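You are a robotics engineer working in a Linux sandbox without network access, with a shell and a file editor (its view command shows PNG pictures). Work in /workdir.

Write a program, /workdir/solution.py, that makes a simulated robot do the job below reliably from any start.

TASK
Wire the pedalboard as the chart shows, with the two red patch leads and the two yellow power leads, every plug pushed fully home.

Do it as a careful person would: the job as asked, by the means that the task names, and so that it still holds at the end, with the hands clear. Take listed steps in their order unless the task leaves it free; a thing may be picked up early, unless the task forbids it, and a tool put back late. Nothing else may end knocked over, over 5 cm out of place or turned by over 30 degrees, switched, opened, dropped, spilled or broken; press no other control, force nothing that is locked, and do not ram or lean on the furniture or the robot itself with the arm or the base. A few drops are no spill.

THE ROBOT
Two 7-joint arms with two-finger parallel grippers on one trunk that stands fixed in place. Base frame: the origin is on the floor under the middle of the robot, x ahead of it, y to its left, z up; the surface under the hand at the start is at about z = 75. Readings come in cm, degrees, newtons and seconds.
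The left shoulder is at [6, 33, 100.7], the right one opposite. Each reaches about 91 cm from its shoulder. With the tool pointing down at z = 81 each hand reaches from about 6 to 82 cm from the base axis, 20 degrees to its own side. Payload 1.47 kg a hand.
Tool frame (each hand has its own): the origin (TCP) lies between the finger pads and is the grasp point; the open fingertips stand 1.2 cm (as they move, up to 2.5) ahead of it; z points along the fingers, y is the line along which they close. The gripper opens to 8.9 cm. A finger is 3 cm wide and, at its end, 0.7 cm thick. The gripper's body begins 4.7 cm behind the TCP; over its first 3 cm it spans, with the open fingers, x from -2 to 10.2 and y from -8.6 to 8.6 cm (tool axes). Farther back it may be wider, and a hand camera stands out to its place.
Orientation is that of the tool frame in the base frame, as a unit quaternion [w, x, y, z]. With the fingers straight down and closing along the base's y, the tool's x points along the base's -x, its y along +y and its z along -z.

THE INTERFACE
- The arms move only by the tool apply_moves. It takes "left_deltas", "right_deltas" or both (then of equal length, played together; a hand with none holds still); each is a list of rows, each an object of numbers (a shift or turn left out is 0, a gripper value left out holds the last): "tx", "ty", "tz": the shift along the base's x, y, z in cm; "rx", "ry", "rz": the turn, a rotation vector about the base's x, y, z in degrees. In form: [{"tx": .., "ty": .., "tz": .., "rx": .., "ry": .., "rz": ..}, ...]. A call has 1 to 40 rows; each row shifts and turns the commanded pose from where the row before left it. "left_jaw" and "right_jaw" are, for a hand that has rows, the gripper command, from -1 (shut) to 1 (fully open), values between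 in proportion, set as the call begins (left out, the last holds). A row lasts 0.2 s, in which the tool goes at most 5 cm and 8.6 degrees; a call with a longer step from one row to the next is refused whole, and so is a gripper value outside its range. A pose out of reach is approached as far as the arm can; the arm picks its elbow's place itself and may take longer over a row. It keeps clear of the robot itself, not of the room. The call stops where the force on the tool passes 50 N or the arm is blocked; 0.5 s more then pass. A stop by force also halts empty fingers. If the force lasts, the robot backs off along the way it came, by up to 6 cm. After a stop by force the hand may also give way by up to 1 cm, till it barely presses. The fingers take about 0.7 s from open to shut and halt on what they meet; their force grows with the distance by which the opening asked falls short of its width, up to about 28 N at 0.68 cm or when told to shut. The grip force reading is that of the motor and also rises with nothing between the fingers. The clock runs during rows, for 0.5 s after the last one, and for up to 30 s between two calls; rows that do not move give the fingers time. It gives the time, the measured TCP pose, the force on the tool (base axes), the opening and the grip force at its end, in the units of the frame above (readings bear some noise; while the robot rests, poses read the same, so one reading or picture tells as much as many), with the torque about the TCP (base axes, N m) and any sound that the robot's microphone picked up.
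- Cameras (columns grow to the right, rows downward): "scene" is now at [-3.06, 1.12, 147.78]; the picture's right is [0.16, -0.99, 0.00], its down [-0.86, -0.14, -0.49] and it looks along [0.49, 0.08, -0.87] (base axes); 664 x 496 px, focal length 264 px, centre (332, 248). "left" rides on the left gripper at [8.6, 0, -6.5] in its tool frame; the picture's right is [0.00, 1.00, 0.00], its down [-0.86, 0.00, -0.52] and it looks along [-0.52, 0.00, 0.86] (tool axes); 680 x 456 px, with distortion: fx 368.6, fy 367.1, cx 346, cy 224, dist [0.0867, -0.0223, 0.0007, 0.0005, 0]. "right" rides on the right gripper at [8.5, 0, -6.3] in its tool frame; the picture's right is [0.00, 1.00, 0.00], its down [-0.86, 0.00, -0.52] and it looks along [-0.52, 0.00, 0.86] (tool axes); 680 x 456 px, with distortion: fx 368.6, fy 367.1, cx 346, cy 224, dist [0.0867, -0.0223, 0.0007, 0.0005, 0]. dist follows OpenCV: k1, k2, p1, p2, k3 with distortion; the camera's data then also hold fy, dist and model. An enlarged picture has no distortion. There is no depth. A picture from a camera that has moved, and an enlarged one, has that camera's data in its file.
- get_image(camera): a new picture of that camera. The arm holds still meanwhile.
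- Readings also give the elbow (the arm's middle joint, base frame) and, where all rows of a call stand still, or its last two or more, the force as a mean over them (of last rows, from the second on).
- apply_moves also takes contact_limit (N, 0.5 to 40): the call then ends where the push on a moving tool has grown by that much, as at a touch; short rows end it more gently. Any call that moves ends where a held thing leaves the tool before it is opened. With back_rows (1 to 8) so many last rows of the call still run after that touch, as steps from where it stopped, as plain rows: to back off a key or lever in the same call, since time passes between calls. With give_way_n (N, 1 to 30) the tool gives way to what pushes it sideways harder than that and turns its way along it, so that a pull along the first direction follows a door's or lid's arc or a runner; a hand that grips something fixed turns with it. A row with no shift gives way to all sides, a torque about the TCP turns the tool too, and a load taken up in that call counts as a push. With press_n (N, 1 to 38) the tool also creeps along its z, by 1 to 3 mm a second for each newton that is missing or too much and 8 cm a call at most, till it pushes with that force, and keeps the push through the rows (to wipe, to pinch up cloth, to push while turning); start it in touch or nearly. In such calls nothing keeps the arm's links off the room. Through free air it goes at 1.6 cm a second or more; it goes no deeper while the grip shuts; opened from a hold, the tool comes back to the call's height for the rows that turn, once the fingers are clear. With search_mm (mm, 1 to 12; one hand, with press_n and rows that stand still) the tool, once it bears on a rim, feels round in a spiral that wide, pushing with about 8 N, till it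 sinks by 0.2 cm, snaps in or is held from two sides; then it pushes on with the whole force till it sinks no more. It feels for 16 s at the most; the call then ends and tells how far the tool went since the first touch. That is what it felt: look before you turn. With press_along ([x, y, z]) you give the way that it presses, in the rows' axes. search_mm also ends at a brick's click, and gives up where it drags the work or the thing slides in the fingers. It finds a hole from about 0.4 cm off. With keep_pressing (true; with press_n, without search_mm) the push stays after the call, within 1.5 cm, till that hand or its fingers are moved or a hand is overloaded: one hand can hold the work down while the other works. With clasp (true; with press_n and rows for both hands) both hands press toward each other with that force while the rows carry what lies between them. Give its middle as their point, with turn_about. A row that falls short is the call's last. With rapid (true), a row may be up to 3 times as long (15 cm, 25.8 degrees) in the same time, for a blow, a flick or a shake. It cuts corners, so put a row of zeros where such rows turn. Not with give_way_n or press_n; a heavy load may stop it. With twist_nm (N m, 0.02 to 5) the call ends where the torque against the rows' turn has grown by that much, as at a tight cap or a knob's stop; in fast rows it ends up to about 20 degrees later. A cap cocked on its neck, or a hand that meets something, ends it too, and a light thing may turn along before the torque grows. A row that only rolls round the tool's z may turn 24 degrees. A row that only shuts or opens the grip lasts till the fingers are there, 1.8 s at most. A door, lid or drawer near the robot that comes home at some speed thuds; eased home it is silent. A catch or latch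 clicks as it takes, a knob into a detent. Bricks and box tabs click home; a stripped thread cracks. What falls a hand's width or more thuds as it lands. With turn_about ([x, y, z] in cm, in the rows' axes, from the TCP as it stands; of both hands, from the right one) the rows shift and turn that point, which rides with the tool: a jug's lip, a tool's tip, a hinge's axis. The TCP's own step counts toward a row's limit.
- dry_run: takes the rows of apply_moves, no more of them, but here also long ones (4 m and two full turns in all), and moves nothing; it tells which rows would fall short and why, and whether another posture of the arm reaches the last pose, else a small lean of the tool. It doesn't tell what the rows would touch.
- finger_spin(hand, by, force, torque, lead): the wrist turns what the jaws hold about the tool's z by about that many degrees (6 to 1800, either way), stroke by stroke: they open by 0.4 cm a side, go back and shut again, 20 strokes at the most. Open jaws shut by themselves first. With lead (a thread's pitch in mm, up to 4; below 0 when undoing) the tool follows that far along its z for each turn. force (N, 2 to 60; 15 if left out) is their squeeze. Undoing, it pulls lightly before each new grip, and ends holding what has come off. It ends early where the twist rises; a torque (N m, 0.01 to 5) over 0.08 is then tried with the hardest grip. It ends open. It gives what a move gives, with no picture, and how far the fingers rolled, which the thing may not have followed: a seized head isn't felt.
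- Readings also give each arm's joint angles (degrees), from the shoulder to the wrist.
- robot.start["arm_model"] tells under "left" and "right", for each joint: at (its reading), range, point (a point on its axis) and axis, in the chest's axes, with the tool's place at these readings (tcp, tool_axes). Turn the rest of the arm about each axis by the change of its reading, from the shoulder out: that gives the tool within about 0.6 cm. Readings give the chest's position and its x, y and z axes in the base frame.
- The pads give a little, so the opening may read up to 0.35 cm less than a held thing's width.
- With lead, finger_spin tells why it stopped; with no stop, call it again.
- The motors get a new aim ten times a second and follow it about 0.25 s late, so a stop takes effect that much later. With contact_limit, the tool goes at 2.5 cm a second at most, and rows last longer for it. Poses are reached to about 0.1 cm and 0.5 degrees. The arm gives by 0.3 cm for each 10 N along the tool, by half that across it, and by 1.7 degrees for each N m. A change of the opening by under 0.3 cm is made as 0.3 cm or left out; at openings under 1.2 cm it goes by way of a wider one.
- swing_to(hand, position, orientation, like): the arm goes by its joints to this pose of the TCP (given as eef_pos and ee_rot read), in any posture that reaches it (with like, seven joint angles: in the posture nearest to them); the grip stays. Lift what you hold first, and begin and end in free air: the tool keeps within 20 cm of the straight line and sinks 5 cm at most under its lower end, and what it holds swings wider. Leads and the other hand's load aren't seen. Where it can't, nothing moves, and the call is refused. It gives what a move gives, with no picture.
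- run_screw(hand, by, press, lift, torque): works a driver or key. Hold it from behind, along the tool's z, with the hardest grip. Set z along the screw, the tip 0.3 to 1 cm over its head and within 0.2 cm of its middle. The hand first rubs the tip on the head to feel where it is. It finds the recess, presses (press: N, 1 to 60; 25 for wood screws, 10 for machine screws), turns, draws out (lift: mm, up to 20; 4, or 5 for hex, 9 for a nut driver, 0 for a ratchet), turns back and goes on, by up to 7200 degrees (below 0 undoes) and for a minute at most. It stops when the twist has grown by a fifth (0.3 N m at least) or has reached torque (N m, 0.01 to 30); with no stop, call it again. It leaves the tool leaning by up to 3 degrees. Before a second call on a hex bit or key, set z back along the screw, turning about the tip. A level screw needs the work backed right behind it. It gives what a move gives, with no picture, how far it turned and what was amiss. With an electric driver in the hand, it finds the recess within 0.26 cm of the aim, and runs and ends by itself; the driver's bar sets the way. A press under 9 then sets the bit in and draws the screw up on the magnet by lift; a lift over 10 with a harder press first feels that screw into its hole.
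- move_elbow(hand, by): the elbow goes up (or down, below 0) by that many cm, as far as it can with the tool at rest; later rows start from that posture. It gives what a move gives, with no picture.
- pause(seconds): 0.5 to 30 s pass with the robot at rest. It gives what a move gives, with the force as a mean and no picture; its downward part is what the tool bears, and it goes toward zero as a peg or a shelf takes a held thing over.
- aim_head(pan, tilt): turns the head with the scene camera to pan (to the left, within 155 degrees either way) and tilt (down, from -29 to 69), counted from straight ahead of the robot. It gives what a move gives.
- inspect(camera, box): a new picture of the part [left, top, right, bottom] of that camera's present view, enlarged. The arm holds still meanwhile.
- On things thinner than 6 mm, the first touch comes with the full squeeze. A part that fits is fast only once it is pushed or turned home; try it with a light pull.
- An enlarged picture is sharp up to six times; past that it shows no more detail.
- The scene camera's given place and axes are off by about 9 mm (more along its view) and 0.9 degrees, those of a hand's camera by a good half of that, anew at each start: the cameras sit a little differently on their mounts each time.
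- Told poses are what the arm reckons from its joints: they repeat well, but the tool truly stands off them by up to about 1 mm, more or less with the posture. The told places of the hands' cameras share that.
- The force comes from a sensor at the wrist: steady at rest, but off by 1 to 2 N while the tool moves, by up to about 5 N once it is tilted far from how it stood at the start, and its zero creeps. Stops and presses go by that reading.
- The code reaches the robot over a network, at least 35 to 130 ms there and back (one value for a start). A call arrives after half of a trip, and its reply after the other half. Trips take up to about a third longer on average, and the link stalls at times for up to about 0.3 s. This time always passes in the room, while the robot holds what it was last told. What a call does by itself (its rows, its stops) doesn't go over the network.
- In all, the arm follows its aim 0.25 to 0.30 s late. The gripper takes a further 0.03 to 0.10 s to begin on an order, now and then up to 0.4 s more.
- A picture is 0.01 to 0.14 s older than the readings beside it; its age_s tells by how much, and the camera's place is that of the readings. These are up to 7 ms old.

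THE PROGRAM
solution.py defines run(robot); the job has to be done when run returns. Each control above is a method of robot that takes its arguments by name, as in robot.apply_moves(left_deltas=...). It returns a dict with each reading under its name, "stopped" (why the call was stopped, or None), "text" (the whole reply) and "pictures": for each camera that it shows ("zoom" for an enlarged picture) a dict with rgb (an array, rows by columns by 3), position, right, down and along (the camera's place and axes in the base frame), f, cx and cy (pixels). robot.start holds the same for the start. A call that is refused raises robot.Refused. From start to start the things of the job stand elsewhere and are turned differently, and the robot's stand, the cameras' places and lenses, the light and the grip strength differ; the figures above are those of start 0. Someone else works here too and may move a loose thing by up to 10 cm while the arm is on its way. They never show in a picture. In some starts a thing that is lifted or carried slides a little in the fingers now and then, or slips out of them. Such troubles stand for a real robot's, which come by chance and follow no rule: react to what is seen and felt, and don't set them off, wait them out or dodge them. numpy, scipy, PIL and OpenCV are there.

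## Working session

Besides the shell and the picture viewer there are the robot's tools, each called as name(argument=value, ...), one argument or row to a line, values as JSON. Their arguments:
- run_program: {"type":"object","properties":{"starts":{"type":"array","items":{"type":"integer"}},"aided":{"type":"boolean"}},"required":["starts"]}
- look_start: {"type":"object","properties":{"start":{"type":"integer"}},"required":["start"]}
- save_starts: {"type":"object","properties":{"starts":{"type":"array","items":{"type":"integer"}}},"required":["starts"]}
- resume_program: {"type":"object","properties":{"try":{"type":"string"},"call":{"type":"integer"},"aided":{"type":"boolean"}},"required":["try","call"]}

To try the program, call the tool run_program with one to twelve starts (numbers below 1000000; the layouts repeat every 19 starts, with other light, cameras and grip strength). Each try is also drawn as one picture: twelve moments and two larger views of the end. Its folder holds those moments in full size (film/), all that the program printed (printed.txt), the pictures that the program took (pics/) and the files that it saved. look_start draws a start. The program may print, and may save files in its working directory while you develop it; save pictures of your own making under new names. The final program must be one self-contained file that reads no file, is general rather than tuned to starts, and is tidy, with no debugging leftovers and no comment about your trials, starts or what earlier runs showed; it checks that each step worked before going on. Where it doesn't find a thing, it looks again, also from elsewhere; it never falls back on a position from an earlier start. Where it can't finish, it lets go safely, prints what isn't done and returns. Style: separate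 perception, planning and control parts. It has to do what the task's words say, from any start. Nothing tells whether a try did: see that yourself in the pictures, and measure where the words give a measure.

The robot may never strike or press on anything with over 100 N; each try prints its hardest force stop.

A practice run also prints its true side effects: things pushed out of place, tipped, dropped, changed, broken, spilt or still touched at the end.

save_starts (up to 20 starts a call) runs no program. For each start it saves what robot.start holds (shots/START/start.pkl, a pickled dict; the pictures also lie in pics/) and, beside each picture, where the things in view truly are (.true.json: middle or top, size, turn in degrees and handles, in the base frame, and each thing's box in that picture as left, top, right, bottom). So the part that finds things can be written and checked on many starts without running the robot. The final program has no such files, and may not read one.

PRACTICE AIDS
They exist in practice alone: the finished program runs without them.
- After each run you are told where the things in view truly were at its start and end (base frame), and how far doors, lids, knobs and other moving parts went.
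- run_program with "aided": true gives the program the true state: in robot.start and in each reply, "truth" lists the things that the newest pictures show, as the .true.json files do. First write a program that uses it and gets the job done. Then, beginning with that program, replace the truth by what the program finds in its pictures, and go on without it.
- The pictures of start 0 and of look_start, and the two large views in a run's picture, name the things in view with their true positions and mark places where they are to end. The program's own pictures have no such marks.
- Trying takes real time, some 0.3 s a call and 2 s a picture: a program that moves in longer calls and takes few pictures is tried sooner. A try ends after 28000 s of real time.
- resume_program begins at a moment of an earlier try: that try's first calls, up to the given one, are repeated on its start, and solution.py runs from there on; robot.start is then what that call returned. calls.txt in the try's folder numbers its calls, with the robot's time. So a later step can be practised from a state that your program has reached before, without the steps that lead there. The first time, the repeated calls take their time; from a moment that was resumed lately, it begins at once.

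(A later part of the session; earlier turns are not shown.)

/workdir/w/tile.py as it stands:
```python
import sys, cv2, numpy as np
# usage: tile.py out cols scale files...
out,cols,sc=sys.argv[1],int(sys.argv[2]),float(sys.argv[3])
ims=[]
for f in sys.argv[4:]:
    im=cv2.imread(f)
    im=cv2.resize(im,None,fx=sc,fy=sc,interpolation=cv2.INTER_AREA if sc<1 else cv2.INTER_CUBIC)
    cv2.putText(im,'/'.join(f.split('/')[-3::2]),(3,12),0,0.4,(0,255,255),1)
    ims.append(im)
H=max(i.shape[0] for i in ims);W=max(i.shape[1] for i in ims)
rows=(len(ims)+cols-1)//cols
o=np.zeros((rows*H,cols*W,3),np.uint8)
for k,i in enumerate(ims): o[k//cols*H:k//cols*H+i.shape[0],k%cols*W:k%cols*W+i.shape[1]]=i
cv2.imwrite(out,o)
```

run_program(
  starts=[27,33,34,28,19,30],
  aided=true,
)

```text
start 27: the program ran to its end; ended at 462 s after 142 calls; force stops 0; side effects: pedal power b is still touched; picture: runs/029_start27/film.png
truly, at the start (base frame, cm): red patch lead middle [41.2, 32.5, 75.4]; jack plug middle [43.3, 23.0, 75.7], turned 174.0 degrees; jack plug middle [37.3, 23.6, 75.7], turned 174.0 degrees; red patch lead middle [39.7, -17.2, 75.4]; jack plug middle [36.6, -8.0, 75.7], turned 1.0 degrees; jack plug middle [42.6, -8.0, 75.7], turned 1.0 degrees; yellow power lead middle [32.8, 30.4, 75.2]; power plug middle [31.1, 18.7, 75.5], turned 157.0 degrees; power plug middle [25.5, 21.1, 75.5], turned 157.0 degrees; yellow power lead middle [29.3, -8.1, 75.2]; power plug middle [26.8, 3.4, 75.5], turned -2.0 degrees; power plug middle [32.8, 3.2, 75.5], turned -2.0 degrees; pedalboard middle [53.4, 9.7, 79.7], turned -89.0 degrees
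truly, at the end (base frame, cm): red patch lead middle [41.2, 32.5, 75.4]; jack plug middle [43.3, 23.0, 75.7], turned 174.0 degrees; jack plug middle [37.3, 23.6, 75.7], turned 174.0 degrees; red patch lead middle [40.0, -17.3, 75.4]; jack plug middle [38.1, -8.2, 75.7], turned -8.0 degrees; jack plug middle [42.6, -8.0, 75.7], turned 1.0 degrees; yellow power lead middle [32.8, 30.4, 75.2]; power plug middle [31.1, 18.7, 75.5], turned 157.0 degrees; power plug middle [25.5, 21.1, 75.5], turned 157.0 degrees; yellow power lead middle [26.9, -12.5, 80.1]; power plug middle [39.0, -3.9, 75.5], turned -67.0 degrees; power plug middle [32.0, -21.3, 91.0], turned -139.0 degrees; purple key switch middle [40.7, -37.8, 76.5], turned -180.0 degrees; switch rack middle [44.9, -40.0, 75.5], turned -90.0 degrees; blue key switch middle [44.9, -42.2, 76.5], turned 0.0 degrees; pedalboard middle [53.4, 9.7, 79.7], turned -89.0 degrees

start 33: the program crashed; ended at 102 s after 51 calls; force stops 0; side effects: none; picture: runs/029_start33/film.png
truly, at the start (base frame, cm): red patch lead middle [57.6, 33.2, 75.4]; jack plug middle [57.5, 23.6, 75.7], turned 161.0 degrees; jack plug middle [51.8, 25.5, 75.7], turned 161.0 degrees; red patch lead middle [54.8, -5.2, 75.5]; jack plug middle [52.1, 4.1, 75.7], turned -2.0 degrees; jack plug middle [58.0, 3.9, 75.7], turned -1.0 degrees; yellow power lead middle [47.6, 28.7, 75.2]; power plug middle [47.5, 16.9, 75.5], turned 165.0 degrees; power plug middle [41.7, 18.4, 75.5], turned 165.0 degrees; yellow power lead middle [52.7, -16.0, 75.2]; power plug middle [47.1, -5.6, 75.5], turned 14.0 degrees; power plug middle [52.9, -4.2, 75.5], turned 14.0 degrees; purple key switch middle [55.7, -32.8, 76.5],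 turned -180.0 degrees; pedalboard middle [66.9, 10.6, 79.7], turned -90.0 degrees
truly, at the end (base frame, cm): red patch lead middle [57.6, 33.2, 75.4]; jack plug middle [57.5, 23.6, 75.7], turned 161.0 degrees; jack plug middle [51.8, 25.5, 75.7], turned 161.0 degrees; red patch lead middle [54.8, -5.2, 75.5]; jack plug middle [52.1, 4.1, 75.7], turned -2.0 degrees; jack plug middle [58.0, 3.9, 75.7], turned -1.0 degrees; yellow power lead middle [47.6, 28.7, 75.2]; power plug middle [47.5, 16.9, 75.5], turned 165.0 degrees; power plug middle [41.7, 18.4, 75.5], turned 165.0 degrees; yellow power lead middle [52.7, -16.0, 75.2]; power plug middle [47.1, -5.6, 75.5], turned 14.0 degrees; power plug middle [52.9, -4.2, 75.5], turned 14.0 degrees; purple key switch middle [55.7, -32.8, 76.5], turned -180.0 degrees; keypad case middle [60.9, -51.0, 76.7], turned -90.0 degrees; blue key switch middle [59.9, -37.2, 76.5], turned 0.0 degrees
Traceback (most recent call last):
  File "solution.py", line 2139, in run
    _run(_Spy(robot)); L("END real %.0f s" % (_time.time() - _S["t0"]))
    ~~~~^^^^^^^^^^^^^
  File "solution.py", line 2034, in run
    for item in Job(robot).work():
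                ~~~~~~~~~~~~~~~^^
  File "solution.py", line 2149, in _work
    g = min(gs, key=lambda g: g.cost); L("EXP", hand, "wrong" if wrong else "good", _gr(g), "w%d" % winding(lead, g.plug))
ValueError: min() iterable argument is empty

start 34: the program ran to its end; ended at 453 s after 141 calls; force stops 0; side effects: pedal power a is still touched; picture: runs/029_start34/film.png
truly, at the start (base frame, cm): red patch lead middle [45.2, 20.3, 75.4]; jack plug middle [50.9, 12.5, 75.7], turned -162.0 degrees; jack plug middle [45.2, 10.6, 75.7], turned -162.0 degrees; red patch lead middle [50.7, -14.2, 75.4]; jack plug middle [45.4, -6.1, 75.7], turned 15.0 degrees; jack plug middle [51.2, -4.5, 75.7], turned 15.0 degrees; yellow power lead middle [33.5, 23.7, 75.2]; power plug middle [40.1, 14.0, 75.5], turned -160.0 degrees; power plug middle [34.5, 11.9, 75.5], turned -160.0 degrees; yellow power lead middle [38.5, -24.4, 75.2]; power plug middle [35.7, -12.9, 75.5], turned -1.0 degrees; power plug middle [41.7, -13.1, 75.5], turned -1.0 degrees; pedalboard middle [61.7, 1.6, 79.7], turned -87.0 degrees; purple key switch middle [50.7, -42.8, 76.5], turned -180.0 degrees; orange key switch middle [59.1, -42.8, 76.5], turned -90.0 degrees; switch rack middle [54.9, -45.0, 75.5], turned -90.0 degrees
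truly, at the end (base frame, cm): red patch lead middle [45.3, 20.3, 75.4]; jack plug middle [50.9, 12.5, 75.7], turned -162.0 degrees; jack plug middle [46.2, 11.0, 75.7], turned -153.0 degrees; red patch lead middle [50.7, -14.2, 75.4]; jack plug middle [45.4, -6.1, 75.7], turned 15.0 degrees; jack plug middle [51.2, -4.5, 75.7], turned 15.0 degrees; yellow power lead middle [35.7, 18.4, 80.1]; power plug middle [38.1, 28.9, 90.9], turned -37.0 degrees; power plug middle [47.8, 7.0, 75.5], turned 55.0 degrees; yellow power lead middle [38.5, -24.4, 75.2]; power plug middle [35.7, -12.9, 75.5], turned -1.0 degrees; power plug middle [41.7, -13.1, 75.5], turned -1.0 degrees; pedalboard middle [61.7, 1.6, 79.7], turned -87.0 degrees; purple key switch middle [50.7, -42.8, 76.5], turned -180.0 degrees; blue key switch middle [54.9, -47.2, 76.5], turned 0.0 degrees; switch rack middle [54.9, -45.0, 75.5], turned -90.0 degrees

start 28: the program ran to its end; ended at 465 s after 143 calls; force stops 0; side effects: pedal power a is still touched; picture: runs/029_start28/film.png
truly, at the start (base frame, cm): red patch lead middle [53.9, 19.2, 75.4]; jack plug middle [55.8, 9.8, 75.7], turned 173.0 degrees; jack plug middle [49.8, 10.5, 75.7], turned 173.0 degrees; red patch lead middle [53.4, -11.6, 75.4]; jack plug middle [49.7, -2.7, 75.7], turned 4.0 degrees; jack plug middle [55.7, -2.3, 75.7], turned 4.0 degrees; yellow power lead middle [37.1, 24.1, 75.2]; power plug middle [45.0, 15.3, 75.5], turned -153.0 degrees; power plug middle [39.7, 12.5, 75.5], turned -153.0 degrees; yellow power lead middle [48.9, -24.7, 75.2]; power plug middle [42.4, -14.8, 75.5], turned 18.0 degrees; power plug middle [48.1, -12.9, 75.5], turned 18.0 degrees
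truly, at the end (base frame, cm): red patch lead middle [53.9, 19.3, 75.4]; jack plug middle [55.8, 9.8, 75.7], turned 173.0 degrees; jack plug middle [51.1, 10.6, 75.7], turned -176.0 degrees; red patch lead middle [53.4, -11.6, 75.4]; jack plug middle [49.8, -2.7, 75.7], turned 3.0 degrees; jack plug middle [55.7, -2.3, 75.7], turned 4.0 degrees; yellow power lead middle [39.4, 15.9, 80.1]; power plug middle [43.4, 26.1, 91.0], turned -41.0 degrees; power plug middle [48.0, 1.4, 75.5], turned -148.0 degrees; yellow power lead middle [48.9, -24.7, 75.2]; power plug middle [42.4, -14.8, 75.5], turned 18.0 degrees; power plug middle [48.1, -12.9, 75.5], turned 18.0 degrees; pedalboard middle [65.3, -2.6, 79.7], turned -91.0 degrees; purple key switch middle [55.7, -42.8, 76.5], turned -180.0 degrees; blue key switch middle [59.9, -47.2, 76.5], turned 0.0 degrees; switch rack middle [59.9, -45.0, 75.5], turned -90.0 degrees

start 19: the program ran to its end; ended at 403 s after 131 calls; force stops 0; side effects: pedal power a is still touched; picture: runs/029_start19/film.png
truly, at the start (base frame, cm): red patch lead middle [37.6, 11.5, 75.4]; jack plug middle [41.1, 2.5, 75.7], turned -177.0 degrees; jack plug middle [35.1, 2.1, 75.7], turned -177.0 degrees; red patch lead middle [36.2, -21.4, 75.4]; jack plug middle [35.4, -11.8, 75.7], turned -13.0 degrees; jack plug middle [41.3, -13.1, 75.7], turned -13.0 degrees; yellow power lead middle [26.6, 23.4, 75.2]; power plug middle [31.1, 12.5, 75.5], turned -172.0 degrees; power plug middle [25.2, 11.7, 75.5], turned -172.0 degrees; yellow power lead middle [27.3, -14.0, 75.2]; power plug middle [23.8, -2.7, 75.5], turned 3.0 degrees; power plug middle [29.8, -2.4, 75.5], turned 3.0 degrees; pedalboard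 middle [52.0, -8.0, 79.7], turned -86.0 degrees
truly, at the end (base frame, cm): red patch lead middle [37.6, 11.5, 75.4]; jack plug middle [41.1, 2.5, 75.7], turned -177.0 degrees; jack plug middle [35.1, 2.1, 75.7], turned -177.0 degrees; red patch lead middle [36.2, -21.4, 75.4]; jack plug middle [35.4, -11.8, 75.7], turned -13.0 degrees; jack plug middle [41.3, -13.1, 75.7], turned -13.0 degrees; yellow power lead middle [26.6, 23.4, 75.2]; power plug middle [31.1, 12.5, 75.5], turned -172.0 degrees; power plug middle [25.2, 11.7, 75.5], turned -172.0 degrees; yellow power lead middle [23.1, -31.7, 77.6]; power plug middle [24.5, -39.8, 90.8], turned 109.0 degrees; power plug middle [17.5, -29.5, 59.6], turned 93.0 degrees; purple key switch middle [40.7, -47.8, 76.5], turned -180.0 degrees; switch rack middle [44.9, -50.0, 75.5], turned -90.0 degrees; blue key switch middle [44.9, -52.2, 76.5], turned 0.0 degrees; orange key switch middle [49.1, -47.8, 76.5], turned -90.0 degrees

start 30: the program ran to its end; ended at 404 s after 131 calls; force stops 0; side effects: pedal power a on the floor; pedal power b on the floor; pedal power b is still touched; picture: runs/029_start30/film.png
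truly, at the start (base frame, cm): red patch lead middle [42.5, 7.8, 75.4]; jack plug middle [45.2, -1.5, 75.7], turned 178.0 degrees; jack plug middle [39.2, -1.2, 75.7], turned 178.0 degrees; red patch lead middle [41.3, -23.0, 75.4]; jack plug middle [40.0, -13.4, 75.7], turned -11.0 degrees; jack plug middle [45.9, -14.6, 75.7], turned -11.0 degrees; yellow power lead middle [37.4, 18.9, 75.2]; power plug middle [36.6, 7.1, 75.5], turned 161.0 degrees; power plug middle [30.9, 9.0, 75.5], turned 161.0 degrees; yellow power lead middle [26.7, -20.2, 75.1]; power plug middle [29.5, -8.7, 75.5], turned -29.0 degrees; power plug middle [34.8, -11.6, 75.5], turned -29.0 degrees; pedalboard middle [57.7, -9.7, 79.7], turned -84.0 degrees; purple key switch middle [45.7, -52.8, 76.5], turned -180.0 degrees; orange key switch middle [54.1, -52.8, 76.5], turned -90.0 degrees
truly, at the end (base frame, cm): red patch lead middle [42.5, 7.8, 75.4]; jack plug middle [45.2, -1.5, 75.7], turned 178.0 degrees; jack plug middle [39.2, -1.2, 75.7], turned 178.0 degrees; red patch lead middle [41.3, -23.0, 75.4]; jack plug middle [40.0, -13.4, 75.7], turned -11.0 degrees; jack plug middle [45.9, -14.6, 75.7], turned -11.0 degrees; yellow power lead middle [25.7, 10.7, 75.3]; power plug middle [22.5, 10.8, 55.7], turned 86.0 degrees; power plug middle [25.0, 15.2, 90.9], turned 80.0 degrees; purple key switch middle [45.7, -52.8, 76.5], turned -180.0 degrees; blue key switch middle [49.9, -57.2, 76.5], turned 0.0 degrees; switch rack middle [49.9, -55.0, 75.5], turned -90.0 degrees; orange key switch middle [54.1, -52.8, 76.5], turned -90.0 degrees; pedalboard middle [57.7, -9.7, 79.7], turned -84.0 degrees; keypad case middle [50.9, -71.0, 76.7], turned -90.0 degrees
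```

```bash
cd /workdir; for s in 27 34 28 19 30; do echo == $s; grep -e '^EXP' -e '^V' -e '   end' -e 'air later' -e TROUBLE -e END runs/029_start$s/log.txt | cut -c1-220; done; python3 w/tile.py w/t.png 6 0.3 runs/029_start27/sv0{3,4,5,6,7,8}.jpg runs/029_start34/sv0{3,4,5,6,7,8}.jpg runs/029_start28/sv0{3,4,5,6,7,8}.jpg runs/029_start19/sv0{3,4,5,6,7}.jpg; ls runs/029_start27/pics | tail -60 | tr '\n' ' '
```

```text
== 27
  TROUBLE 41 stopped in row 11 (left hand): the force on the tool changed by as much as was asked; the commanded pose now lies on the row's line, as far along as the tool got
EXP right good (14.7,-7.0,89) right 90/2.4 w182
V 20 23 21 top (15.2,-4.4) air (21.5,-1.9,4.5 y155 t1) (21.5,-1.9,4.5 y155 t1) (21.4,-1.9,4.5 y155 t1)
   air later (21.3,-1.8,4.5 y155 t1) (21.3,-1.8,4.5 y155 t1)
   end (15.2,-26.0) (20.5,-4.9,0.8 y120 t75) (9.2,-12.3,0.5 y30 t90) (8.8,-12.6,0.5 y25 t90)
V 50 23 21 top (16.4,-6.1) air (18.5,-4.4,4.3 y120 t7) (18.6,-4.2,4.3 y121 t7) (18.7,-3.9,4.3 y121 t7)
   end (16.4,-26.0) (5.0,-10.8,0.5 y26 t90) (4.5,-12.8,0.5 y2 t90) (4.5,-12.8,0.5 y2 t90)
V -10 23 21 top (15.1,-2.3) air (19.6,-4.5,4.3 y-178 t4) (19.7,-4.3,4.3 y-178 t4) (19.8,-4.2,4.3 y-178 t4)
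   end (15.1,-26.0) (20.5,-7.7,0.8 y120 t75) (11.5,-13.6,0.5 y51 t90) (11.5,-13.7,0.5 y47 t90)
V 20 27 18 top (15.2,-4.4) air (19.3,-4.3,4.3 y149 t5) (19.4,-4.1,4.3 y148 t5) (19.5,-3.9,4.3 y148 t5)
   end (15.2,-30.0) (19.1,-7.3,0.8 y116 t75) (11.8,-14.0,0.5 y38 t90) (11.1,-14.8,0.5 y32 t90)
V 20 19 24 top (15.2,-4.4) air (21.5,-3.6,4.4 y151 t2) (21.5,-3.5,4.4 y151 t2) (21.4,-3.4,4.4 y151 t2)
   end (15.2,-22.0) (20.9,-4.4,0.8 y104 t77) (11.1,-8.2,0.6 y67 t87) (7.7,-13.1,0.6 y52 t86)
V 50 27 18 top (16.4,-6.1) air (18.5,-4.6,4.4 y116 t7) (18.6,-4.4,4.4 y117 t7) (18.7,-4.2,4.4 y117 t7)
   end (16.4,-30.0) (14.4,-6.3,0.5 y64 t90) (8.6,-13.2,0.5 y21 t90) (8.6,-13.2,0.5 y21 t90)
END real 663 s
== 34
  TROUBLE 41 stopped in row 10 (left hand): the force on the tool changed by as much as was asked; the commanded pose now lies on the row's line, as far along as the tool got
EXP left good (15.2,14.3,-76) left -73/2.4 w-189
V 20 23 21 top (15.2,2.4) air (22.3,1.3,4.4 y-163 t2) (22.2,1.2,4.4 y-163 t2) (22.2,1.2,4.4 y-163 t2)
   air later (20.9,-0.1,4.3 y-161 t2) (20.9,-0.1,4.3 y-161 t2)
   end (15.2,24.0) (16.7,2.8,0.5 y110 t90) (17.0,4.6,0.5 y112 t90) (18.2,4.3,0.5 y108 t90)
V 50 23 21 top (16.4,4.1) air (19.5,0.2,4.2 y-130 t3) (19.5,0.2,4.2 y-129 t4) (19.5,0.1,4.2 y-129 t3)
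   end (16.4,24.0) (19.7,1.9,0.8 y-135 t75) (9.7,4.8,0.5 y137 t90) (16.4,1.1,0.5 y111 t90)
V -10 23 21 top (15.1,0.3) air (20.4,1.2,4.3 y169 t2) (20.5,1.2,4.3 y169 t2) (20.5,1.2,4.3 y169 t2)
   end (15.1,24.0) (20.9,5.2,0.8 y-119 t75) (12.0,11.6,0.5 y128 t90) (12.5,13.7,0.5 y-47 t90)
V 20 27 18 top (15.2,2.4) air (19.2,2.2,4.3 y-160 t5) (19.2,2.1,4.3 y-160 t5) (19.3,2.1,4.3 y-160 t5)
   end (15.2,28.0) (18.3,5.4,0.5 y-79 t89) (11.6,10.5,0.5 y-44 t90) (11.9,11.2,0.5 y-36 t90)
V 20 19 24 top (15.2,2.4) air (19.0,2.0,4.3 y-159 t6) (19.1,1.9,4.3 y-159 t6) (19.1,1.9,4.3 y-159 t6)
   end (15.2,20.0) (20.6,3.2,0.8 y-113 t74) (11.6,4.8,0.6 y-54 t87) (9.5,7.5,0.6 y-42 t87)
V 50 27 18 top (16.4,4.1) air (18.1,1.8,4.2 y-128 t7) (18.1,1.7,4.2 y-128 t7) (18.2,1.6,4.2 y-128 t6)
   end (16.4,28.0) (7.7,5.6,0.5 y134 t90) (7.4,6.0,0.5 y142 t89) (7.4,6.0,0.5 y142 t89)
END real 686 s
== 28
  TROUBLE 43 stopped in row 12 (left hand): the force on the tool changed by as much as was asked; the commanded pose now lies on the row's line, as far along as the tool got
EXP left good (14.9,18.6,-65) left -66/2.4 w-195
V 20 23 21 top (15.2,2.4) air (19.9,1.3,4.2 y-153 t4) (19.9,1.2,4.2 y-153 t4) (19.9,1.1,4.2 y-153 t4)
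   air later (20.5,-0.0,4.2 y-153 t2) (20.5,-0.0,4.2 y-153 t2)
   end (15.2,24.0) (14.7,3.3,0.5 y114 t90) (17.4,4.0,0.5 y109 t90) (23.4,3.4,0.5 y88 t90)
V 50 23 21 top (16.4,4.1) air (19.8,0.4,4.1 y-122 t3) (19.8,0.3,4.1 y-122 t3) (19.8,0.3,4.1 y-122 t3)
   end (16.4,24.0) (11.2,0.1,0.8 y-96 t75) (11.3,0.2,0.5 y-57 t90) (11.3,0.2,0.5 y-57 t90)
V -10 23 21 top (15.1,0.3) air (20.1,1.7,4.3 y179 t3) (20.2,1.6,4.3 y-179 t3) (20.2,1.5,4.3 y-179 t2)
   end (15.1,24.0) (20.8,3.4,0.5 y-80 t90) (20.8,3.4,0.5 y-80 t90) (20.8,3.4,0.5 y-80 t90)
V 20 27 18 top (15.2,2.4) air (20.6,1.7,4.4 y-149 t3) (20.6,1.6,4.4 y-149 t3) (20.6,1.5,4.4 y-149 t3)
   end (15.2,28.0) (18.9,4.4,0.5 y-84 t88) (10.2,11.4,0.5 y-34 t90) (10.2,11.4,0.5 y-34 t90)
V 20 19 24 top (15.2,2.4) air (19.5,2.4,4.3 y-147 t5) (19.5,2.3,4.3 y-147 t5) (19.6,2.2,4.3 y-147 t5)
   end (15.2,20.0) (20.5,3.0,0.8 y-114 t74) (10.8,6.1,0.6 y-63 t88) (8.4,9.0,0.6 y-33 t88)
V 50 27 18 top (16.4,4.1) air (18.7,1.9,4.3 y-116 t6) (18.8,1.7,4.3 y-116 t6) (18.9,1.6,4.3 y-116 t6)
   end (16.4,28.0) (11.1,3.8,0.5 y-57 t90) (11.1,3.8,0.5 y-57 t90) (11.1,3.8,0.5 y-57 t90)
END real 628 s
== 19
  TROUBLE 42 stopped in row 9 (right hand): the force on the tool changed by as much as was asked; the commanded pose now lies on the row's line, as far along as the tool got
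EXP right wrong (21.8,5.9,91) right 95/2.4 w-178
V -195 23 21 top (22.9,-4.0) air (16.3,-0.3,4.5 y22 t3) (16.4,-0.3,4.4 y22 t3) (16.4,-0.4,4.4 y22 t3)
   air later (17.0,-1.5,4.3 y21 t2) (17.0,-1.5,4.3 y21 t2)
   end (22.9,-26.0) (17.7,-5.1,0.8 y60 t75) (26.3,-9.8,0.5 y125 t89) (26.3,-9.8,0.5 y125 t89)
V 20 23 21 top (15.2,-4.4) air (20.4,-7.5,4.5 y172 t9) (20.4,-7.3,4.5 y172 t9) (20.4,-7.2,4.4 y172 t8)
   end (15.2,-26.0) (20.2,-8.8,0.8 y45 t75) (20.0,-11.4,0.5 y85 t90) (20.0,-11.4,0.5 y85 t90)
V -170 23 21 top (22.9,-2.3) air (17.2,-6.6,4.1 y-3 t7) (17.2,-6.4,4.1 y-3 t6) (17.2,-6.2,4.0 y-3 t6)
   end (22.9,-26.0) (17.7,-8.2,0.8 y56 t75) (26.5,-12.5,0.5 y125 t90) (26.6,-12.5,0.5 y126 t90)
V 115 23 21 top (20.7,-6.6) air (21.9,-3.9,4.0 y78 t8) (21.8,-3.8,4.0 y78 t8) (21.7,-3.6,4.0 y78 t8)
   end (20.7,-26.0) (29.4,-13.3,-14.3 y154 t1) (29.3,-13.5,-14.4 y155 t1) (29.3,-13.5,-14.4 y155 t1)
V -195 27 18 top (22.9,-4.0) air (16.9,-6.3,4.3 y22 t7) (17.0,-6.2,4.3 y22 t7) (17.0,-6.0,4.3 y22 t7)
   end (22.9,-30.0) (19.4,-5.2,0.8 y58 t75) (29.7,-19.3,-15.4 y179 t1) (29.7,-19.3,-15.4 y179 t1)
END real 482 s
== 30
  TROUBLE 42 stopped in row 10 (right hand): the force on the tool changed by as much as was asked; the commanded pose now lies on the row's line, as far along as the tool got
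EXP left wrong (18.0,22.5,-116) left -110/2.4 w175
V -195 23 21 top (22.9,2.0) air (17.1,1.5,4.4 y-19 t3) (17.1,1.5,4.4 y-19 t3) (17.2,1.4,4.4 y-19 t3)
   air later (17.3,0.1,4.4 y-20 t2) (17.3,0.1,4.4 y-20 t2)
   end (22.9,24.0) (18.0,2.2,0.5 y-106 t90) (18.0,2.2,0.5 y-106 t90) (18.0,2.2,0.5 y-106 t90)
V 20 23 21 top (15.2,2.4) air (20.7,5.2,4.8 y-171 t9) (20.7,5.1,4.8 y-171 t9) (20.7,5.0,4.8 y-171 t9)
   end (15.2,24.0) (19.8,4.4,0.5 y103 t90) (19.8,4.4,0.5 y103 t90) (19.8,4.4,0.5 y103 t90)
V -170 23 21 top (22.9,0.3) air (17.1,5.4,4.7 y2 t7) (17.2,5.3,4.7 y2 t7) (17.2,5.1,4.7 y2 t6)
   end (22.9,24.0) (22.9,6.1,0.5 y-114 t90) (26.6,7.2,-7.6 y-30 t109) (20.3,1.1,0.5 y-149 t90) (22.9,6.1,0.5 y-114 t90) (33.1,-21.0,-74.5 y-100 t90) (42.6,-10.8,-74.5 y-115 t90) (22.9,6.1,0.5 y-114 t90) (33.1,-21.0,-74.5
V 115 23 21 top (20.7,4.6) air (16.1,-2.5,4.5 y-73 t4) (33.1,-21.0,-74.5 y-100 t90) (42.6,-10.8,-74.5 y-115 t90) (16.1,-2.4,4.5 y-73 t4) (33.1,-21.0,-74.5 y-100 t90) (42.6,-10.8,-74.5 y-115 t90) (16.2,-2.4,4.5 y-72 t4) (
   end (20.7,24.0) (18.9,-3.4,0.8 y-61 t75) (33.1,-21.0,-74.5 y-100 t90) (42.6,-10.8,-74.5 y-115 t90) (26.6,20.9,-17.1 y-174 t2) (33.1,-21.0,-74.5 y-100 t90) (42.6,-10.8,-74.5 y-115 t90) (26.6,20.9,-17.1 y-174 t2) (33.1,
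V -195 27 18 top (22.9,2.0) air (17.6,4.2,4.3 y-32 t7) (33.1,-21.0,-74.5 y-100 t90) (42.6,-10.8,-74.5 y-115 t90) (17.6,4.1,4.3 y-32 t7) (33.1,-21.0,-74.5 y-100 t90) (42.6,-10.8,-74.5 y-115 t90) (17.6,3.9,4.3 y-32 t7) (33
   end (22.9,28.0) (26.2,25.0,-18.9 y161 t4) (33.1,-21.0,-74.5 y-100 t90) (42.6,-10.8,-74.5 y-115 t90) (26.7,24.0,-19.3 y170 t2) (33.1,-21.0,-74.5 y-100 t90) (42.6,-10.8,-74.5 y-115 t90) (26.7,24.0,-19.3 y170 t2) (33.1,-
END real 489 s
125_zoom.json 125_zoom.png 127_scene.json 127_scene.png 130_scene.json 130_scene.png 132_scene.json 132_scene.png 133_scene.json 133_scene.png 134_scene.json 134_scene.png 136_scene.json 136_scene.png 137_zoom.json 137_zoom.png 138_zoom.json 138_zoom.png 139_zoom.json 139_zoom.png 141_scene.json 141_scene.png 143_scene.json 143_scene.png 145_scene.json 145_scene.png 146_scene.json 146_scene.png 147_scene.json 147_scene.png 149_scene.json 149_scene.png 150_zoom.json 150_zoom.png 151_zoom.json 151_zoom.png 152_zoom.json 152_zoom.png 154_scene.json 154_scene.png 156_scene.json 156_scene.png 158_scene.json 158_scene.png 159_scene.json 159_scene.png 160_scene.json 160_scene.png 162_scene.json 162_scene.png 163_zoom.json 163_zoom.png 164_zoom.json 164_zoom.png 165_zoom.json 165_zoom.png 167_scene.json 167_scene.png 169_scene.json 169_scene.png 
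```

View /workdir/w/t.png

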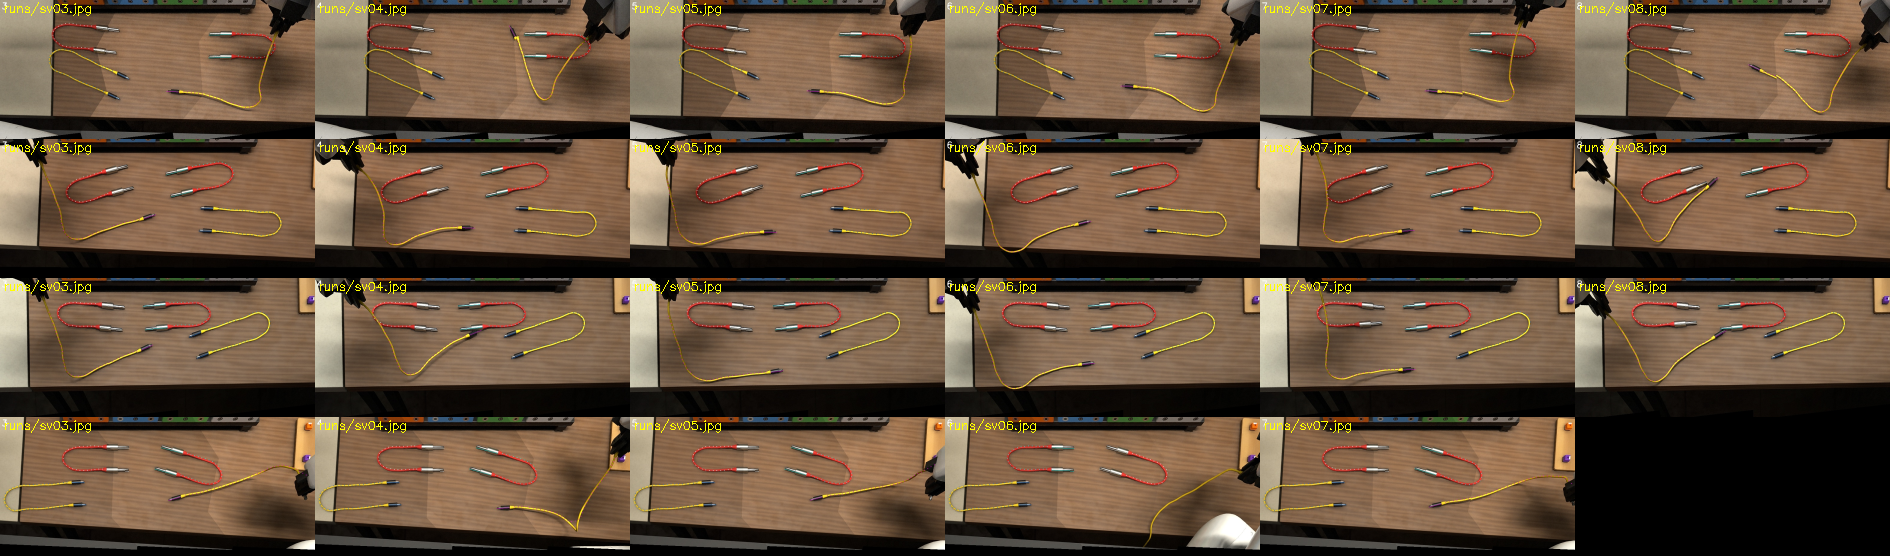

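```bash
cd /workdir; sed -n 80,231p src/a_geometry.py; cat src/d_leads.py
```

```text
def yaw_of(vector):
    return np.degrees(np.arctan2(vector[..., 1], vector[..., 0]))


def wrap(angle):
    return (angle + 180.0) % 360.0 - 180.0


def gap(a, b):
    """Level distance between points."""
    return np.linalg.norm(a[..., :2] - b[..., :2], axis=-1)


@dataclass(frozen=True)
class Board:
    """The board's frame: u runs out of its front, v to the left, h up from the table."""
    x: float
    y: float
    table: float
    yaw: float

    @property
    def inward(self):
        return heading(self.yaw)

    def at(self, u, v, h=0.0):
        u, v, h = (np.asarray(c, float)[..., None] for c in (u, v, h))
        origin = np.array([self.x, self.y, self.table])
        return origin - u * self.inward + v * heading(self.yaw + 90) + h * UP

    def local(self, points):
        axes = np.array([-self.inward, heading(self.yaw + 90), UP])
        return (points - np.array([self.x, self.y, self.table])) @ axes.T

    def socket(self, name):
        return self.at(0.0, SOCKETS[name][0], SOCKET_HEIGHT)

    def moved_from(self, other):
        return max(gap(self.at(0, v), other.at(0, v)) for v in (-22.0, 22.0))


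@dataclass(frozen=True, eq=False)
class Plug:
    """A plug: `neck` is on its axis where boot and barrel meet; `axis` points to the tip."""
    kind: Kind
    neck: np.ndarray
    axis: np.ndarray
    socket: str = None

    def at(self, along):
        return self.neck + np.asarray(along, float)[..., None] * self.axis

    @property
    def tip(self):
        return self.at(self.kind.barrel + self.kind.shaft)

    @property
    def tail(self):
        return self.at(-self.kind.boot)


@dataclass(eq=False)
class Lead:
    """A lead: its plugs as far as seen, and its cable from the first of them on."""
    kind: Kind
    plugs: list
    cable: np.ndarray

    @property
    def sockets(self):
        return [plug.socket for plug in self.plugs if plug.socket]

    def cable_from(self, plug):
        return self.cable if plug is self.plugs[0] else self.cable[::-1]


@dataclass(frozen=True, eq=False)
class Pose:
    """A tool pose, fingers down: the hand's camera stands out along `yaw`, raised by `tilt`.

    The yaw counts whole turns, as the wrist does.
    """
    position: np.ndarray
    yaw: float
    tilt: float = 0.0
    lean: float = 0.0

    @property
    def axes(self):
        turn = Rotation.from_euler("ZXY", [self.yaw, self.lean, -self.tilt], degrees=True)
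        return turn.as_matrix() @ np.diag([1.0, -1.0, -1.0])

    def shifted(self, shift):
        return replace(self, position=self.position + shift)

    def at_height(self, z):
        return self.shifted(UP * (z - self.position[2]))

    def place(self, plug):
        """A plug given in the tool's frame, in the base frame."""
        return Plug(plug.kind, self.position + self.axes @ plug.neck, self.axes @ plug.axis)


class View:
    """A picture with its camera; `mount` is the camera's shift and turn from its told pose."""

    def __init__(self, picture, mount=np.zeros(6)):
        self.picture = picture
        self.rgb = picture["rgb"]
        axes = np.array([picture["right"], picture["down"], picture["along"]], float).T
        self.position = np.array(picture["position"], float) + axes @ mount[:3]
        self.axes = axes @ Rotation.from_rotvec(mount[3:], degrees=True).as_matrix()
        self.focal = np.array([picture["f"], picture.get("fy", picture["f"])], float)
        self.centre = np.array([picture["cx"], picture["cy"]], float)
        self.distortion = picture.get("dist", (0.0,) * 5)
        self.size = np.array(self.rgb.shape[1::-1])

    def project(self, points):
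        local = (points - self.position) @ self.axes
        depth = np.maximum(local[..., 2], 1e-3)
        x, y = np.clip(local[..., 0] / depth, -1.8, 1.8), np.clip(local[..., 1] / depth, -1.8, 1.8)
        k1, k2, p1, p2, k3 = self.distortion
        r = x * x + y * y
        gain = 1 + r * (k1 + r * (k2 + r * k3))
        bent = [x * gain + 2 * p1 * x * y + p2 * (r + 2 * x * x),
                y * gain + 2 * p2 * x * y + p1 * (r + 2 * y * y)]
        return np.stack(bent, -1) * self.focal + self.centre

    def margin(self, points):
        """How far inside the picture the points fall, in pixels."""
        pixels = self.project(points)
        return np.minimum(pixels, self.size - 1 - pixels).min(-1)

    def sample(self, points):
        """The colours seen at a two-dimensional grid of points."""
        pixels = self.project(points).astype(np.float32)
        colours = cv2.remap(self.rgb.astype(np.float32), pixels[..., 0], pixels[..., 1],
                            cv2.INTER_CUBIC, borderMode=cv2.BORDER_REPLICATE)
        return np.clip(colours, 0, 255)

    def box(self, points):
        """The part of the picture that holds the points."""
        pixels = self.project(np.reshape(points, (-1, 3)))
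        low = np.clip(pixels.min(0), 0, self.size - 20)
        return [int(c) for c in np.r_[low, np.clip(pixels.max(0), low + 20, self.size)]]

    def onto(self, points, z):
        """Where the lines of sight through the points meet the level plane at z."""
        rays = points - self.position
        return self.position + rays * ((z - self.position[2]) / rays[..., 2:])


# ======================================================================================
# Perception: plugs and cables
# ======================================================================================

def ramp(value, none, full):
    return np.clip((value - none) / (full - none), 0, 1)


class TableMap:
    """The table as seen from above in some views, laid out on a grid in the board's frame.

    Its layers tell for each cell how surely it shows red cable, yellow cable, anything else that
    stands out from the top (`solid`), and whether the bare top lies there or round about (`top`).
    """

    def __init__(self, views, board, u_range, v_range, step):
        self.board, self.step = board, step
        self.corner = np.array([u_range[0], v_range[0]])
        u, v = np.arange(*u_range, step), np.arange(*v_range, step)
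        self.points = board.at(u[:, None], v[None, :], 0.45)
        self.layers = {name: np.zeros(self.points.shape[:2], np.float32)
                       for name in ("red", "yellow", "solid", "top", "seen")}
        best = np.full(self.points.shape[:2], 2.0)
        for view in views:
            margin = view.margin(self.points)
            better = margin > best
            if better.sum() > 100:
                best[better] = margin[better]
                for name, layer in self._classify(view.sample(self.points), margin > 0).items():
                    self.layers[name][better] = layer[better]

    def _classify(self, rgb, seen):
        small = cv2.resize(rgb, None, fx=self.step / 0.3, fy=self.step / 0.3,
                           interpolation=cv2.INTER_AREA)
        ground = cv2.resize(cv2.medianBlur(small.astype(np.uint8), 23), rgb.shape[1::-1])
        clear = int(np.clip((4.0 - self.corner[0]) / self.step, 0, len(ground) - 1))
        ground = ground.astype(np.float32)[np.maximum(np.arange(len(ground)), clear)]
        usual = np.median(rgb[seen], axis=0)
        floor = 0.12 * max(usual.mean(), 50)
        r, g, b = np.moveaxis(np.log(cv2.GaussianBlur(rgb, (0, 0), 0.6) + floor)
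                              - np.log(ground + floor), -1, 0)
        red = ramp(r - g, 0.3, 0.6) * ramp(r, -0.6, -0.3) * ramp(g - b, 0.6, 0.3)
        yellow = ramp(g - b, 0.3, 0.6) * ramp(g, -0.45, -0.15) * ramp(r - g, 0.35, 0.15)
        contrast = np.maximum(abs(r + g + b) / 3 / 0.42, (b - r) / 0.26)
        solid = ramp(contrast, 0.5, 1.0) * (1 - np.maximum(red, yellow))
        top = ground.mean(-1) > 0.45 * usual.mean()
        return {"red": red, "yellow": yellow, "solid": solid, "top": top, "seen": seen}

    @cached_property
    def inland(self):
        """For each cell, how far it lies from the table's front edge."""
        off = (self.layers["top"] < 0.5) & (self.board.local(self.points)[..., 0] > 12)
        off[-1] = True
        return ndimage.distance_transform_edt(~off) * self.step

    def cover(self, kind):
        """Where a cable of the other colour may hide a lead of this kind."""
        return self.layers["yellow" if kind is JACK else "red"]

    def cells(self, points):
        return (self.board.local(points)[..., :2] - self.corner) / self.step

    def look_up(self, layer, points):
        """The values of a layer, given as an array or by name, at points; 0 off the map."""
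        layer = self.layers[layer] if isinstance(layer, str) else layer
        return ndimage.map_coordinates(layer, np.moveaxis(self.cells(points), -1, 0), order=0)


def patch(along, across):
    """Sample places on both sides of a plug's axis, as (along, across) from its neck."""
    return np.array([(a, sign * c) for a in along for c in across for sign in (1, -1)])


def plug_match(table, kind, necks, yaws):
    """How well the map shows a plug (0 to 1) for each pair of a neck and a yaw."""
    forward, sideways = heading(yaws)[:, None], heading(yaws + 90)[:, None]

    def share(layer, places, hidden=0.0):
        points = necks[:, None] + places[:, :1] * forward + places[:, 1:] * sideways
        shown = table.look_up(layer, points)
        if hidden:
            shown = np.maximum(shown, hidden * table.look_up(table.cover(kind), points))
        return shown.mean(1)

    front, tip = kind.barrel, kind.barrel + kind.shaft
    barrel, shaft = np.linspace(0.3, front - 0.25, 7), np.linspace(front + 0.2, tip - 0.15, 5)
    boot = share(kind.colour, patch((-1.3, -1.0, -0.7, -0.3), (0.08,)), 0.8)
    boot *= share(kind.colour, patch((-0.45, -0.3, -0.15), (0.72 * kind.boot_radius,)), 0.6)
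    body = share("solid", patch(barrel, (0.2 * kind.radius, 0.65 * kind.radius)), 0.6)
    pin = share("solid", patch(shaft, (0.05, 0.18)), 0.6)
    spill = share(kind.colour, patch((0.12, 0.3), (0.1, 0.3)))
    flanks = share("solid", np.r_[patch(barrel, (kind.radius + 0.25,)), patch(shaft, (0.6,)),
                                  patch((tip + 0.4, tip + 0.8), (0.0, 0.3))])
    return boot * body ** 0.7 * (0.6 + 0.4 * pin) * (1 - 0.7 * spill) * (1 - 0.7 * flanks)


def find_plugs(table, kind, eye):
    """The plugs that lie on the map with their scores, best first; `eye` is the camera's place."""
    stride = max(1, round(0.16 / table.step))
    coloured = table.layers[kind.colour] > 0.5
    reach = round(0.3 / table.step)
    ends = (ndimage.binary_dilation(coloured, iterations=stride)
            & (ndimage.uniform_filter(table.layers["solid"], 2 * reach + 1) > 0.2))
    necks = table.points[::stride, ::stride][ends[::stride, ::stride]]
    turns = np.arange(0.0, 360.0, 10.0)
    necks, yaws = np.repeat(necks, len(turns), axis=0), np.tile(turns, len(necks))
    scores = plug_match(table, kind, necks, yaws)
    fine = np.array(list(itertools.product(*[np.linspace(-1, 1, 9)] * 3)))
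    found = []
    while len(found) < 8 and len(scores) and scores.max() > 0.2:
        best = scores.argmax()
        near_necks = necks[best] + fine * [0.24, 0.24, 0]
        near_yaws = yaws[best] + fine[:, 2] * 10
        match = plug_match(table, kind, near_necks, near_yaws)
        weight = np.maximum(match - 0.93 * match.max(), 1e-9)
        neck, yaw = weight @ near_necks / weight.sum(), weight @ near_yaws / weight.sum()
        ray = eye - neck
        neck = neck + ray * (table.board.table + kind.radius - neck[2]) / ray[2]
        found.append((match.max(), Plug(kind, neck, heading(yaw))))
        scores[(gap(necks, necks[best]) < 0.7)
               | ((gap(necks, necks[best]) < 1.6) & (abs(wrap(yaws - yaw)) < 100)
                  & (abs((necks - necks[best]) @ heading(yaw + 90)) < 0.7))] = 0
    return sorted(found, key=lambda entry: -entry[0])


def follow_cable(table, support, start, yaw, length):
    """Beam search along a cable; for each half centimetre, the places, yaws, costs and parents."""
    turns = np.array([-30.0, -19, -11, -5, 0, 5, 11, 19, 30])
    places, yaws, totals = np.tile(start, (3, 1)), yaw + np.array([-12.0, 0, 12]), np.zeros(3)
    steps = [(places, yaws, totals, None)]
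    for _ in range(int(2 * length)):
        parents = np.repeat(np.arange(len(yaws)), len(turns))
        turn = np.tile(turns, len(yaws))
        yaws = yaws[parents] + turn
        places = places[parents] + 0.5 * heading(yaws)
        totals = totals[parents] + 1 - table.look_up(support, places) + (turn / 30) ** 2
        order = np.argsort(totals)
        cell = np.round(np.c_[places[order, :2] / 0.2, yaws[order] % 360 / 10]) @ [1e6, 1e2, 1]
        keep = order[np.sort(np.unique(cell, return_index=True)[1])[:700]]
        places, yaws, totals = places[keep], yaws[keep], totals[keep]
        steps.append((places, yaws, totals, parents[keep]))
    return steps


def traced_path(steps, step, index):
    path = []
    for places, _, _, parents in steps[step::-1]:
        path.append(places[index])
        index = None if parents is None else parents[index]
    return np.array(path[::-1])


def same_plug(a, b):
    if a.socket or b.socket:
        return a.socket == b.socket
    return a.kind is b.kind and gap(a.neck, b.neck) < 1.0 and a.axis @ b.axis > 0.9


def raised_cable(path, plugs, view, board):
    """A path on the map as a cable in space: it comes down from each socket to the table."""
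    along = np.arange(len(path)) / 2
    height = np.full(len(path), 0.2)
    for plug, run in zip(plugs, (along, along[::-1])):
        if plug.socket:
            droop = np.cos(np.pi / 2 * np.minimum(run / 16, 1)) ** 2
            height = np.maximum(height, SOCKET_HEIGHT * droop)
    return view.onto(path, board.table + height[:, None])


def join_plugs(table, view, plugs, known):
    """Sort plugs of one kind into leads by following their cables; `known` are earlier leads."""
    if not plugs:
        return []
    kind = plugs[0].kind
    own = ndimage.gaussian_filter(table.layers[kind.colour], 0.12 / table.step)
    cover = np.maximum.reduce([table.layers[name] for name in ("red", "yellow", "solid")])
    cover = ndimage.maximum_filter(cover * (table.layers[kind.colour] < 0.2), 3)
    support = np.maximum(np.minimum(own / 0.65, 1), 0.55 * cover)
    level = table.points[0, 0, 2]
    starts = [view.onto(plug.tail, level) for plug in plugs]
    yaws = [yaw_of(start - view.onto(plug.neck, level)) for start, plug in zip(starts, plugs)]
    beams = [follow_cable(table, support, start, yaw, 1.2 * kind.cable)
             for start, yaw in zip(starts, yaws)]
    owners = [next((lead for lead in known if any(same_plug(plug, old) for old in lead.plugs)), None)
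              for plug in plugs]

    def route(i, j):
        options = []
        for step, (places, headings, totals, _) in enumerate(beams[i]):
            total = totals + 3 * gap(places, starts[j]) + abs(wrap(headings - yaws[j] + 180)) / 45
            misfit = max(0.0, abs(step / 2 / kind.cable - 0.97) - 0.12)
            options.append((total.min() + 20 * misfit, step, total.argmin()))
        total, step, index = min(options)
        return total, traced_path(beams[i], step, index)

    def open_route(i):
        step = min(range(int(2 * kind.cable)), key=lambda k: beams[i][k][2][0] - 0.45 * k)
        return traced_path(beams[i], step, 0)

    gains, paths = {}, {}
    for i, j in itertools.combinations(range(len(plugs)), 2):
        (there, path), (back, way_back) = route(i, j), route(j, i)
        paths[i, j] = path if there <= back else way_back[::-1]
        gains[i, j] = 0.7 * kind.cable - min(there, back)
        if owners[i] and owners[i] is owners[j]:
            gains[i, j] += 25 if len(owners[i].sockets) == 2 else 8
        elif any(owner and len(owner.plugs) == 2 for owner in (owners[i], owners[j])):
            gains[i, j] -= 4 if owners[i] and owners[j] else 1
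    choices = [()] + [(pair,) for pair in paths] + [
        (a, b) for a, b in itertools.combinations(paths, 2) if not set(a) & set(b)]
    pairs = max(choices, key=lambda choice: sum(gains[pair] for pair in choice))
    groups = [([plugs[i], plugs[j]], paths[i, j]) for i, j in pairs]
    groups += [([plug], open_route(i)) for i, plug in enumerate(plugs)
               if not any(i in pair for pair in pairs)]
    return [Lead(kind, ends, raised_cable(path, ends, view, table.board)) for ends, path in groups]


def plug_in_socket(board, name, proud=0.0):
    """The plug that sits in a socket and stands out by `proud` more than when fully home."""
    kind = SOCKETS[name][1]
    return Plug(kind, board.socket(name) - (kind.barrel + proud) * board.inward, board.inward, name)


def standing_proud(table, view, name):
    """How far the plug in a socket is short of home, by its boot; None where none shows."""
    kind, level = SOCKETS[name][1], table.points[0, 0, 2]
    step = 0.04
    offsets = np.arange(-1.6, kind.shaft + 1.0, step)
    crest = plug_in_socket(table.board, name).at(-offsets) + UP * kind.boot_radius
    across = heading(table.board.yaw + 90) * np.array([-0.1, 0, 0.1])[:, None, None]
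    colour = table.look_up(kind.colour, view.onto(crest + across, level)).mean(0)
    window = int(0.8 / step)
    rise = np.convolve(colour, np.r_[np.ones(window), -np.ones(window)], "same") / window
    rise[:window] = rise[-window:] = 0
    return offsets[rise.argmax()] - step / 2 if rise.max() > 0.6 else None


@dataclass
class Survey:
    """All that one round of pictures shows; `proud` has an entry for each socket with a plug."""
    board: Board
    view: View
    table: TableMap
    leads: list
    proud: dict

    @property
    def missing(self):
        """How many of the eight plugs weren't found."""
        return 8 - sum(len(lead.plugs) for lead in self.leads)


def survey_table(views, board, known):
    """Find every plug, loose or in a socket, and the cables between them."""
    table = TableMap(views, board, (-4.0, 33.0), (-42.0, 42.0), 0.08)
    view, old_plugs = views[0], [plug for lead in known for plug in lead.plugs]
    empty = {name for each in views for name in find_sockets(each, board, 0.4)}
    proud = {name: standing_proud(table, view, name) for name in SOCKETS if name not in empty}
    proud = {name: by for name, by in proud.items()
             if by is not None or any(old.socket == name for old in old_plugs)}
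    plugs = [plug_in_socket(board, name, by or 0.0) for name, by in proud.items()]
    taken = [view.onto(plug.at(np.linspace(-2, 3, 11)), board.table) for plug in plugs]
    found = [(score + 0.12 * any(same_plug(plug, old) for old in old_plugs), plug)
             for kind in KINDS for score, plug in find_plugs(table, kind, view.position)]
    for score, plug in sorted(found, key=lambda entry: -entry[0]):
        kind, middle = plug.kind, plug.at(plug.kind.barrel / 2)
        if (score > 0.52 and sum(other.kind is kind for other in plugs) < 4
                and board.local(plug.neck)[0] > 1.0
                and all(gap(points, middle).min() > 0.7 for points in taken)):
            plugs.append(plug)
            taken.append(plug.at(np.linspace(0, kind.barrel + kind.shaft, 13)))
    leads = [lead for kind in KINDS for lead in
             join_plugs(table, view, [plug for plug in plugs if plug.kind is kind], known)]
    return Survey(board, view, table, leads, proud)


def close_look(view, board, plug):
    """The plug as a hand's camera shows it near the place expected, or None."""
    u, v, _ = board.local(plug.at(1.5))
    table = TableMap([view], board, (u - 8, u + 8), (v - 8, v + 8), 0.05)
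    near = [seen for score, seen in find_plugs(table, plug.kind, view.position)
            if score > 0.4 and gap(seen.neck, plug.neck) < 1.2 and seen.axis @ plug.axis > 0.93]
    return near[0] if near else None


def plug_outline(kind, necks, axes, eye, nudge=0.0):
    """Points along the edges that a held plug shows from the side, moved along them by `nudge`."""
    necks, axes = necks[:, None], axes[:, None]
    ball = kind.barrel + kind.shaft - kind.shaft_radius
    side = unit(np.cross(axes, necks - eye))
    forward = unit(np.cross(necks + ball * axes - eye, side))

    def flanks(start, end, radii, count):
        share = np.linspace(0, 1, count)[:, None] + nudge
        middle = necks + (start + share * (end - start)) * axes
        radius = radii[0] + share * (radii[1] - radii[0])
        return [middle + radius * side, middle - radius * side]

    def arc(along, radius, middle, spread, count):
        angle = np.radians(np.linspace(-spread, spread, count))[:, None] + nudge
        return [necks + along * axes + radius * (np.cos(angle) * middle + np.sin(angle) * side)]

    waist = (kind.boot_radius + kind.boot_end) / 2
    return np.concatenate(
        flanks(kind.barrel + 0.3, ball, [kind.shaft_radius] * 2, 10)
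        + arc(ball, kind.shaft_radius, forward, 75, 13)
        + flanks(-kind.boot / 2, -kind.boot, (waist, kind.boot_end), 4)
        + arc(-kind.boot, kind.boot_end, np.cross(axes, side), 60, 5)
        + flanks(-kind.boot - 0.1, -kind.boot - 0.6, [kind.cable_radius] * 2, 4), axis=1)


def held_plug(view, offset, pose, expected):
    """Fit the plug in a hand's fingers to a picture from the side, and give the fit's strength.

    Both plugs are in the tool's frame, where the pads leave it free to slide and to pitch.
    `offset` is how far, in pixels, things show from where they are reckoned to be.
    """
    kind, scale = expected.kind, view.focal[0] / np.linalg.norm(pose.position - view.position)
    smooth = cv2.GaussianBlur(np.sqrt(view.rgb.astype(np.float32) + 4), (0, 0), 0.03 * scale)
    gx, gy = (cv2.Sobel(smooth, -1, *order) * scale / 400 for order in ((1, 0), (0, 1)))
    norm = (gx * gx + gy * gy).sum(-1) ** 0.85 + 0.02
    even, odd = (gx * gx - gy * gy).sum(-1) / norm, (2 * gx * gy).sum(-1) / norm
    lever = kind.barrel - GRIP_SETBACK

    def plugs(changes):
        axes = Rotation.from_euler("y", changes[:, 2:], degrees=True).apply(expected.axis)
        return expected.at(lever) + changes[:, [0, 0, 1]] * [1, 0, 1] - lever * axes, axes

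    def strength(changes):
        necks, axes = plugs(changes)
        necks, axes = pose.position + necks @ pose.axes.T, axes @ pose.axes.T
        here, on = (view.project(plug_outline(kind, necks, axes, view.position, nudge)) + offset
                    for nudge in (0.0, 0.02))
        angle = 2 * np.arctan2(on[..., 0] - here[..., 0], here[..., 1] - on[..., 1])
        at = [here[..., 1], here[..., 0]]
        return (ndimage.map_coordinates(even, at, order=1) * np.cos(angle)
                + ndimage.map_coordinates(odd, at, order=1) * np.sin(angle)).mean(1)

    play = np.array([0.6, 0.45, 9.0])
    random = np.random.default_rng(0)
    changes = random.normal(size=(9000, 3)) * play * random.uniform(0.2, 1.3, (9000, 1))
    for shrink in 0.2 * 0.6 ** np.arange(6):
        merit = strength(changes) - 0.03 * np.log1p(((changes / (0.5 * play)) ** 2).sum(1))
        best = changes[np.argsort(-merit)[:80]]
        changes = np.r_[best, best.repeat(12, axis=0) + random.normal(size=(960, 3)) * play * shrink]
    necks, axes = plugs(best[:1])
    return Plug(kind, necks[0], axes[0]), strength(best[:1])[0]
```

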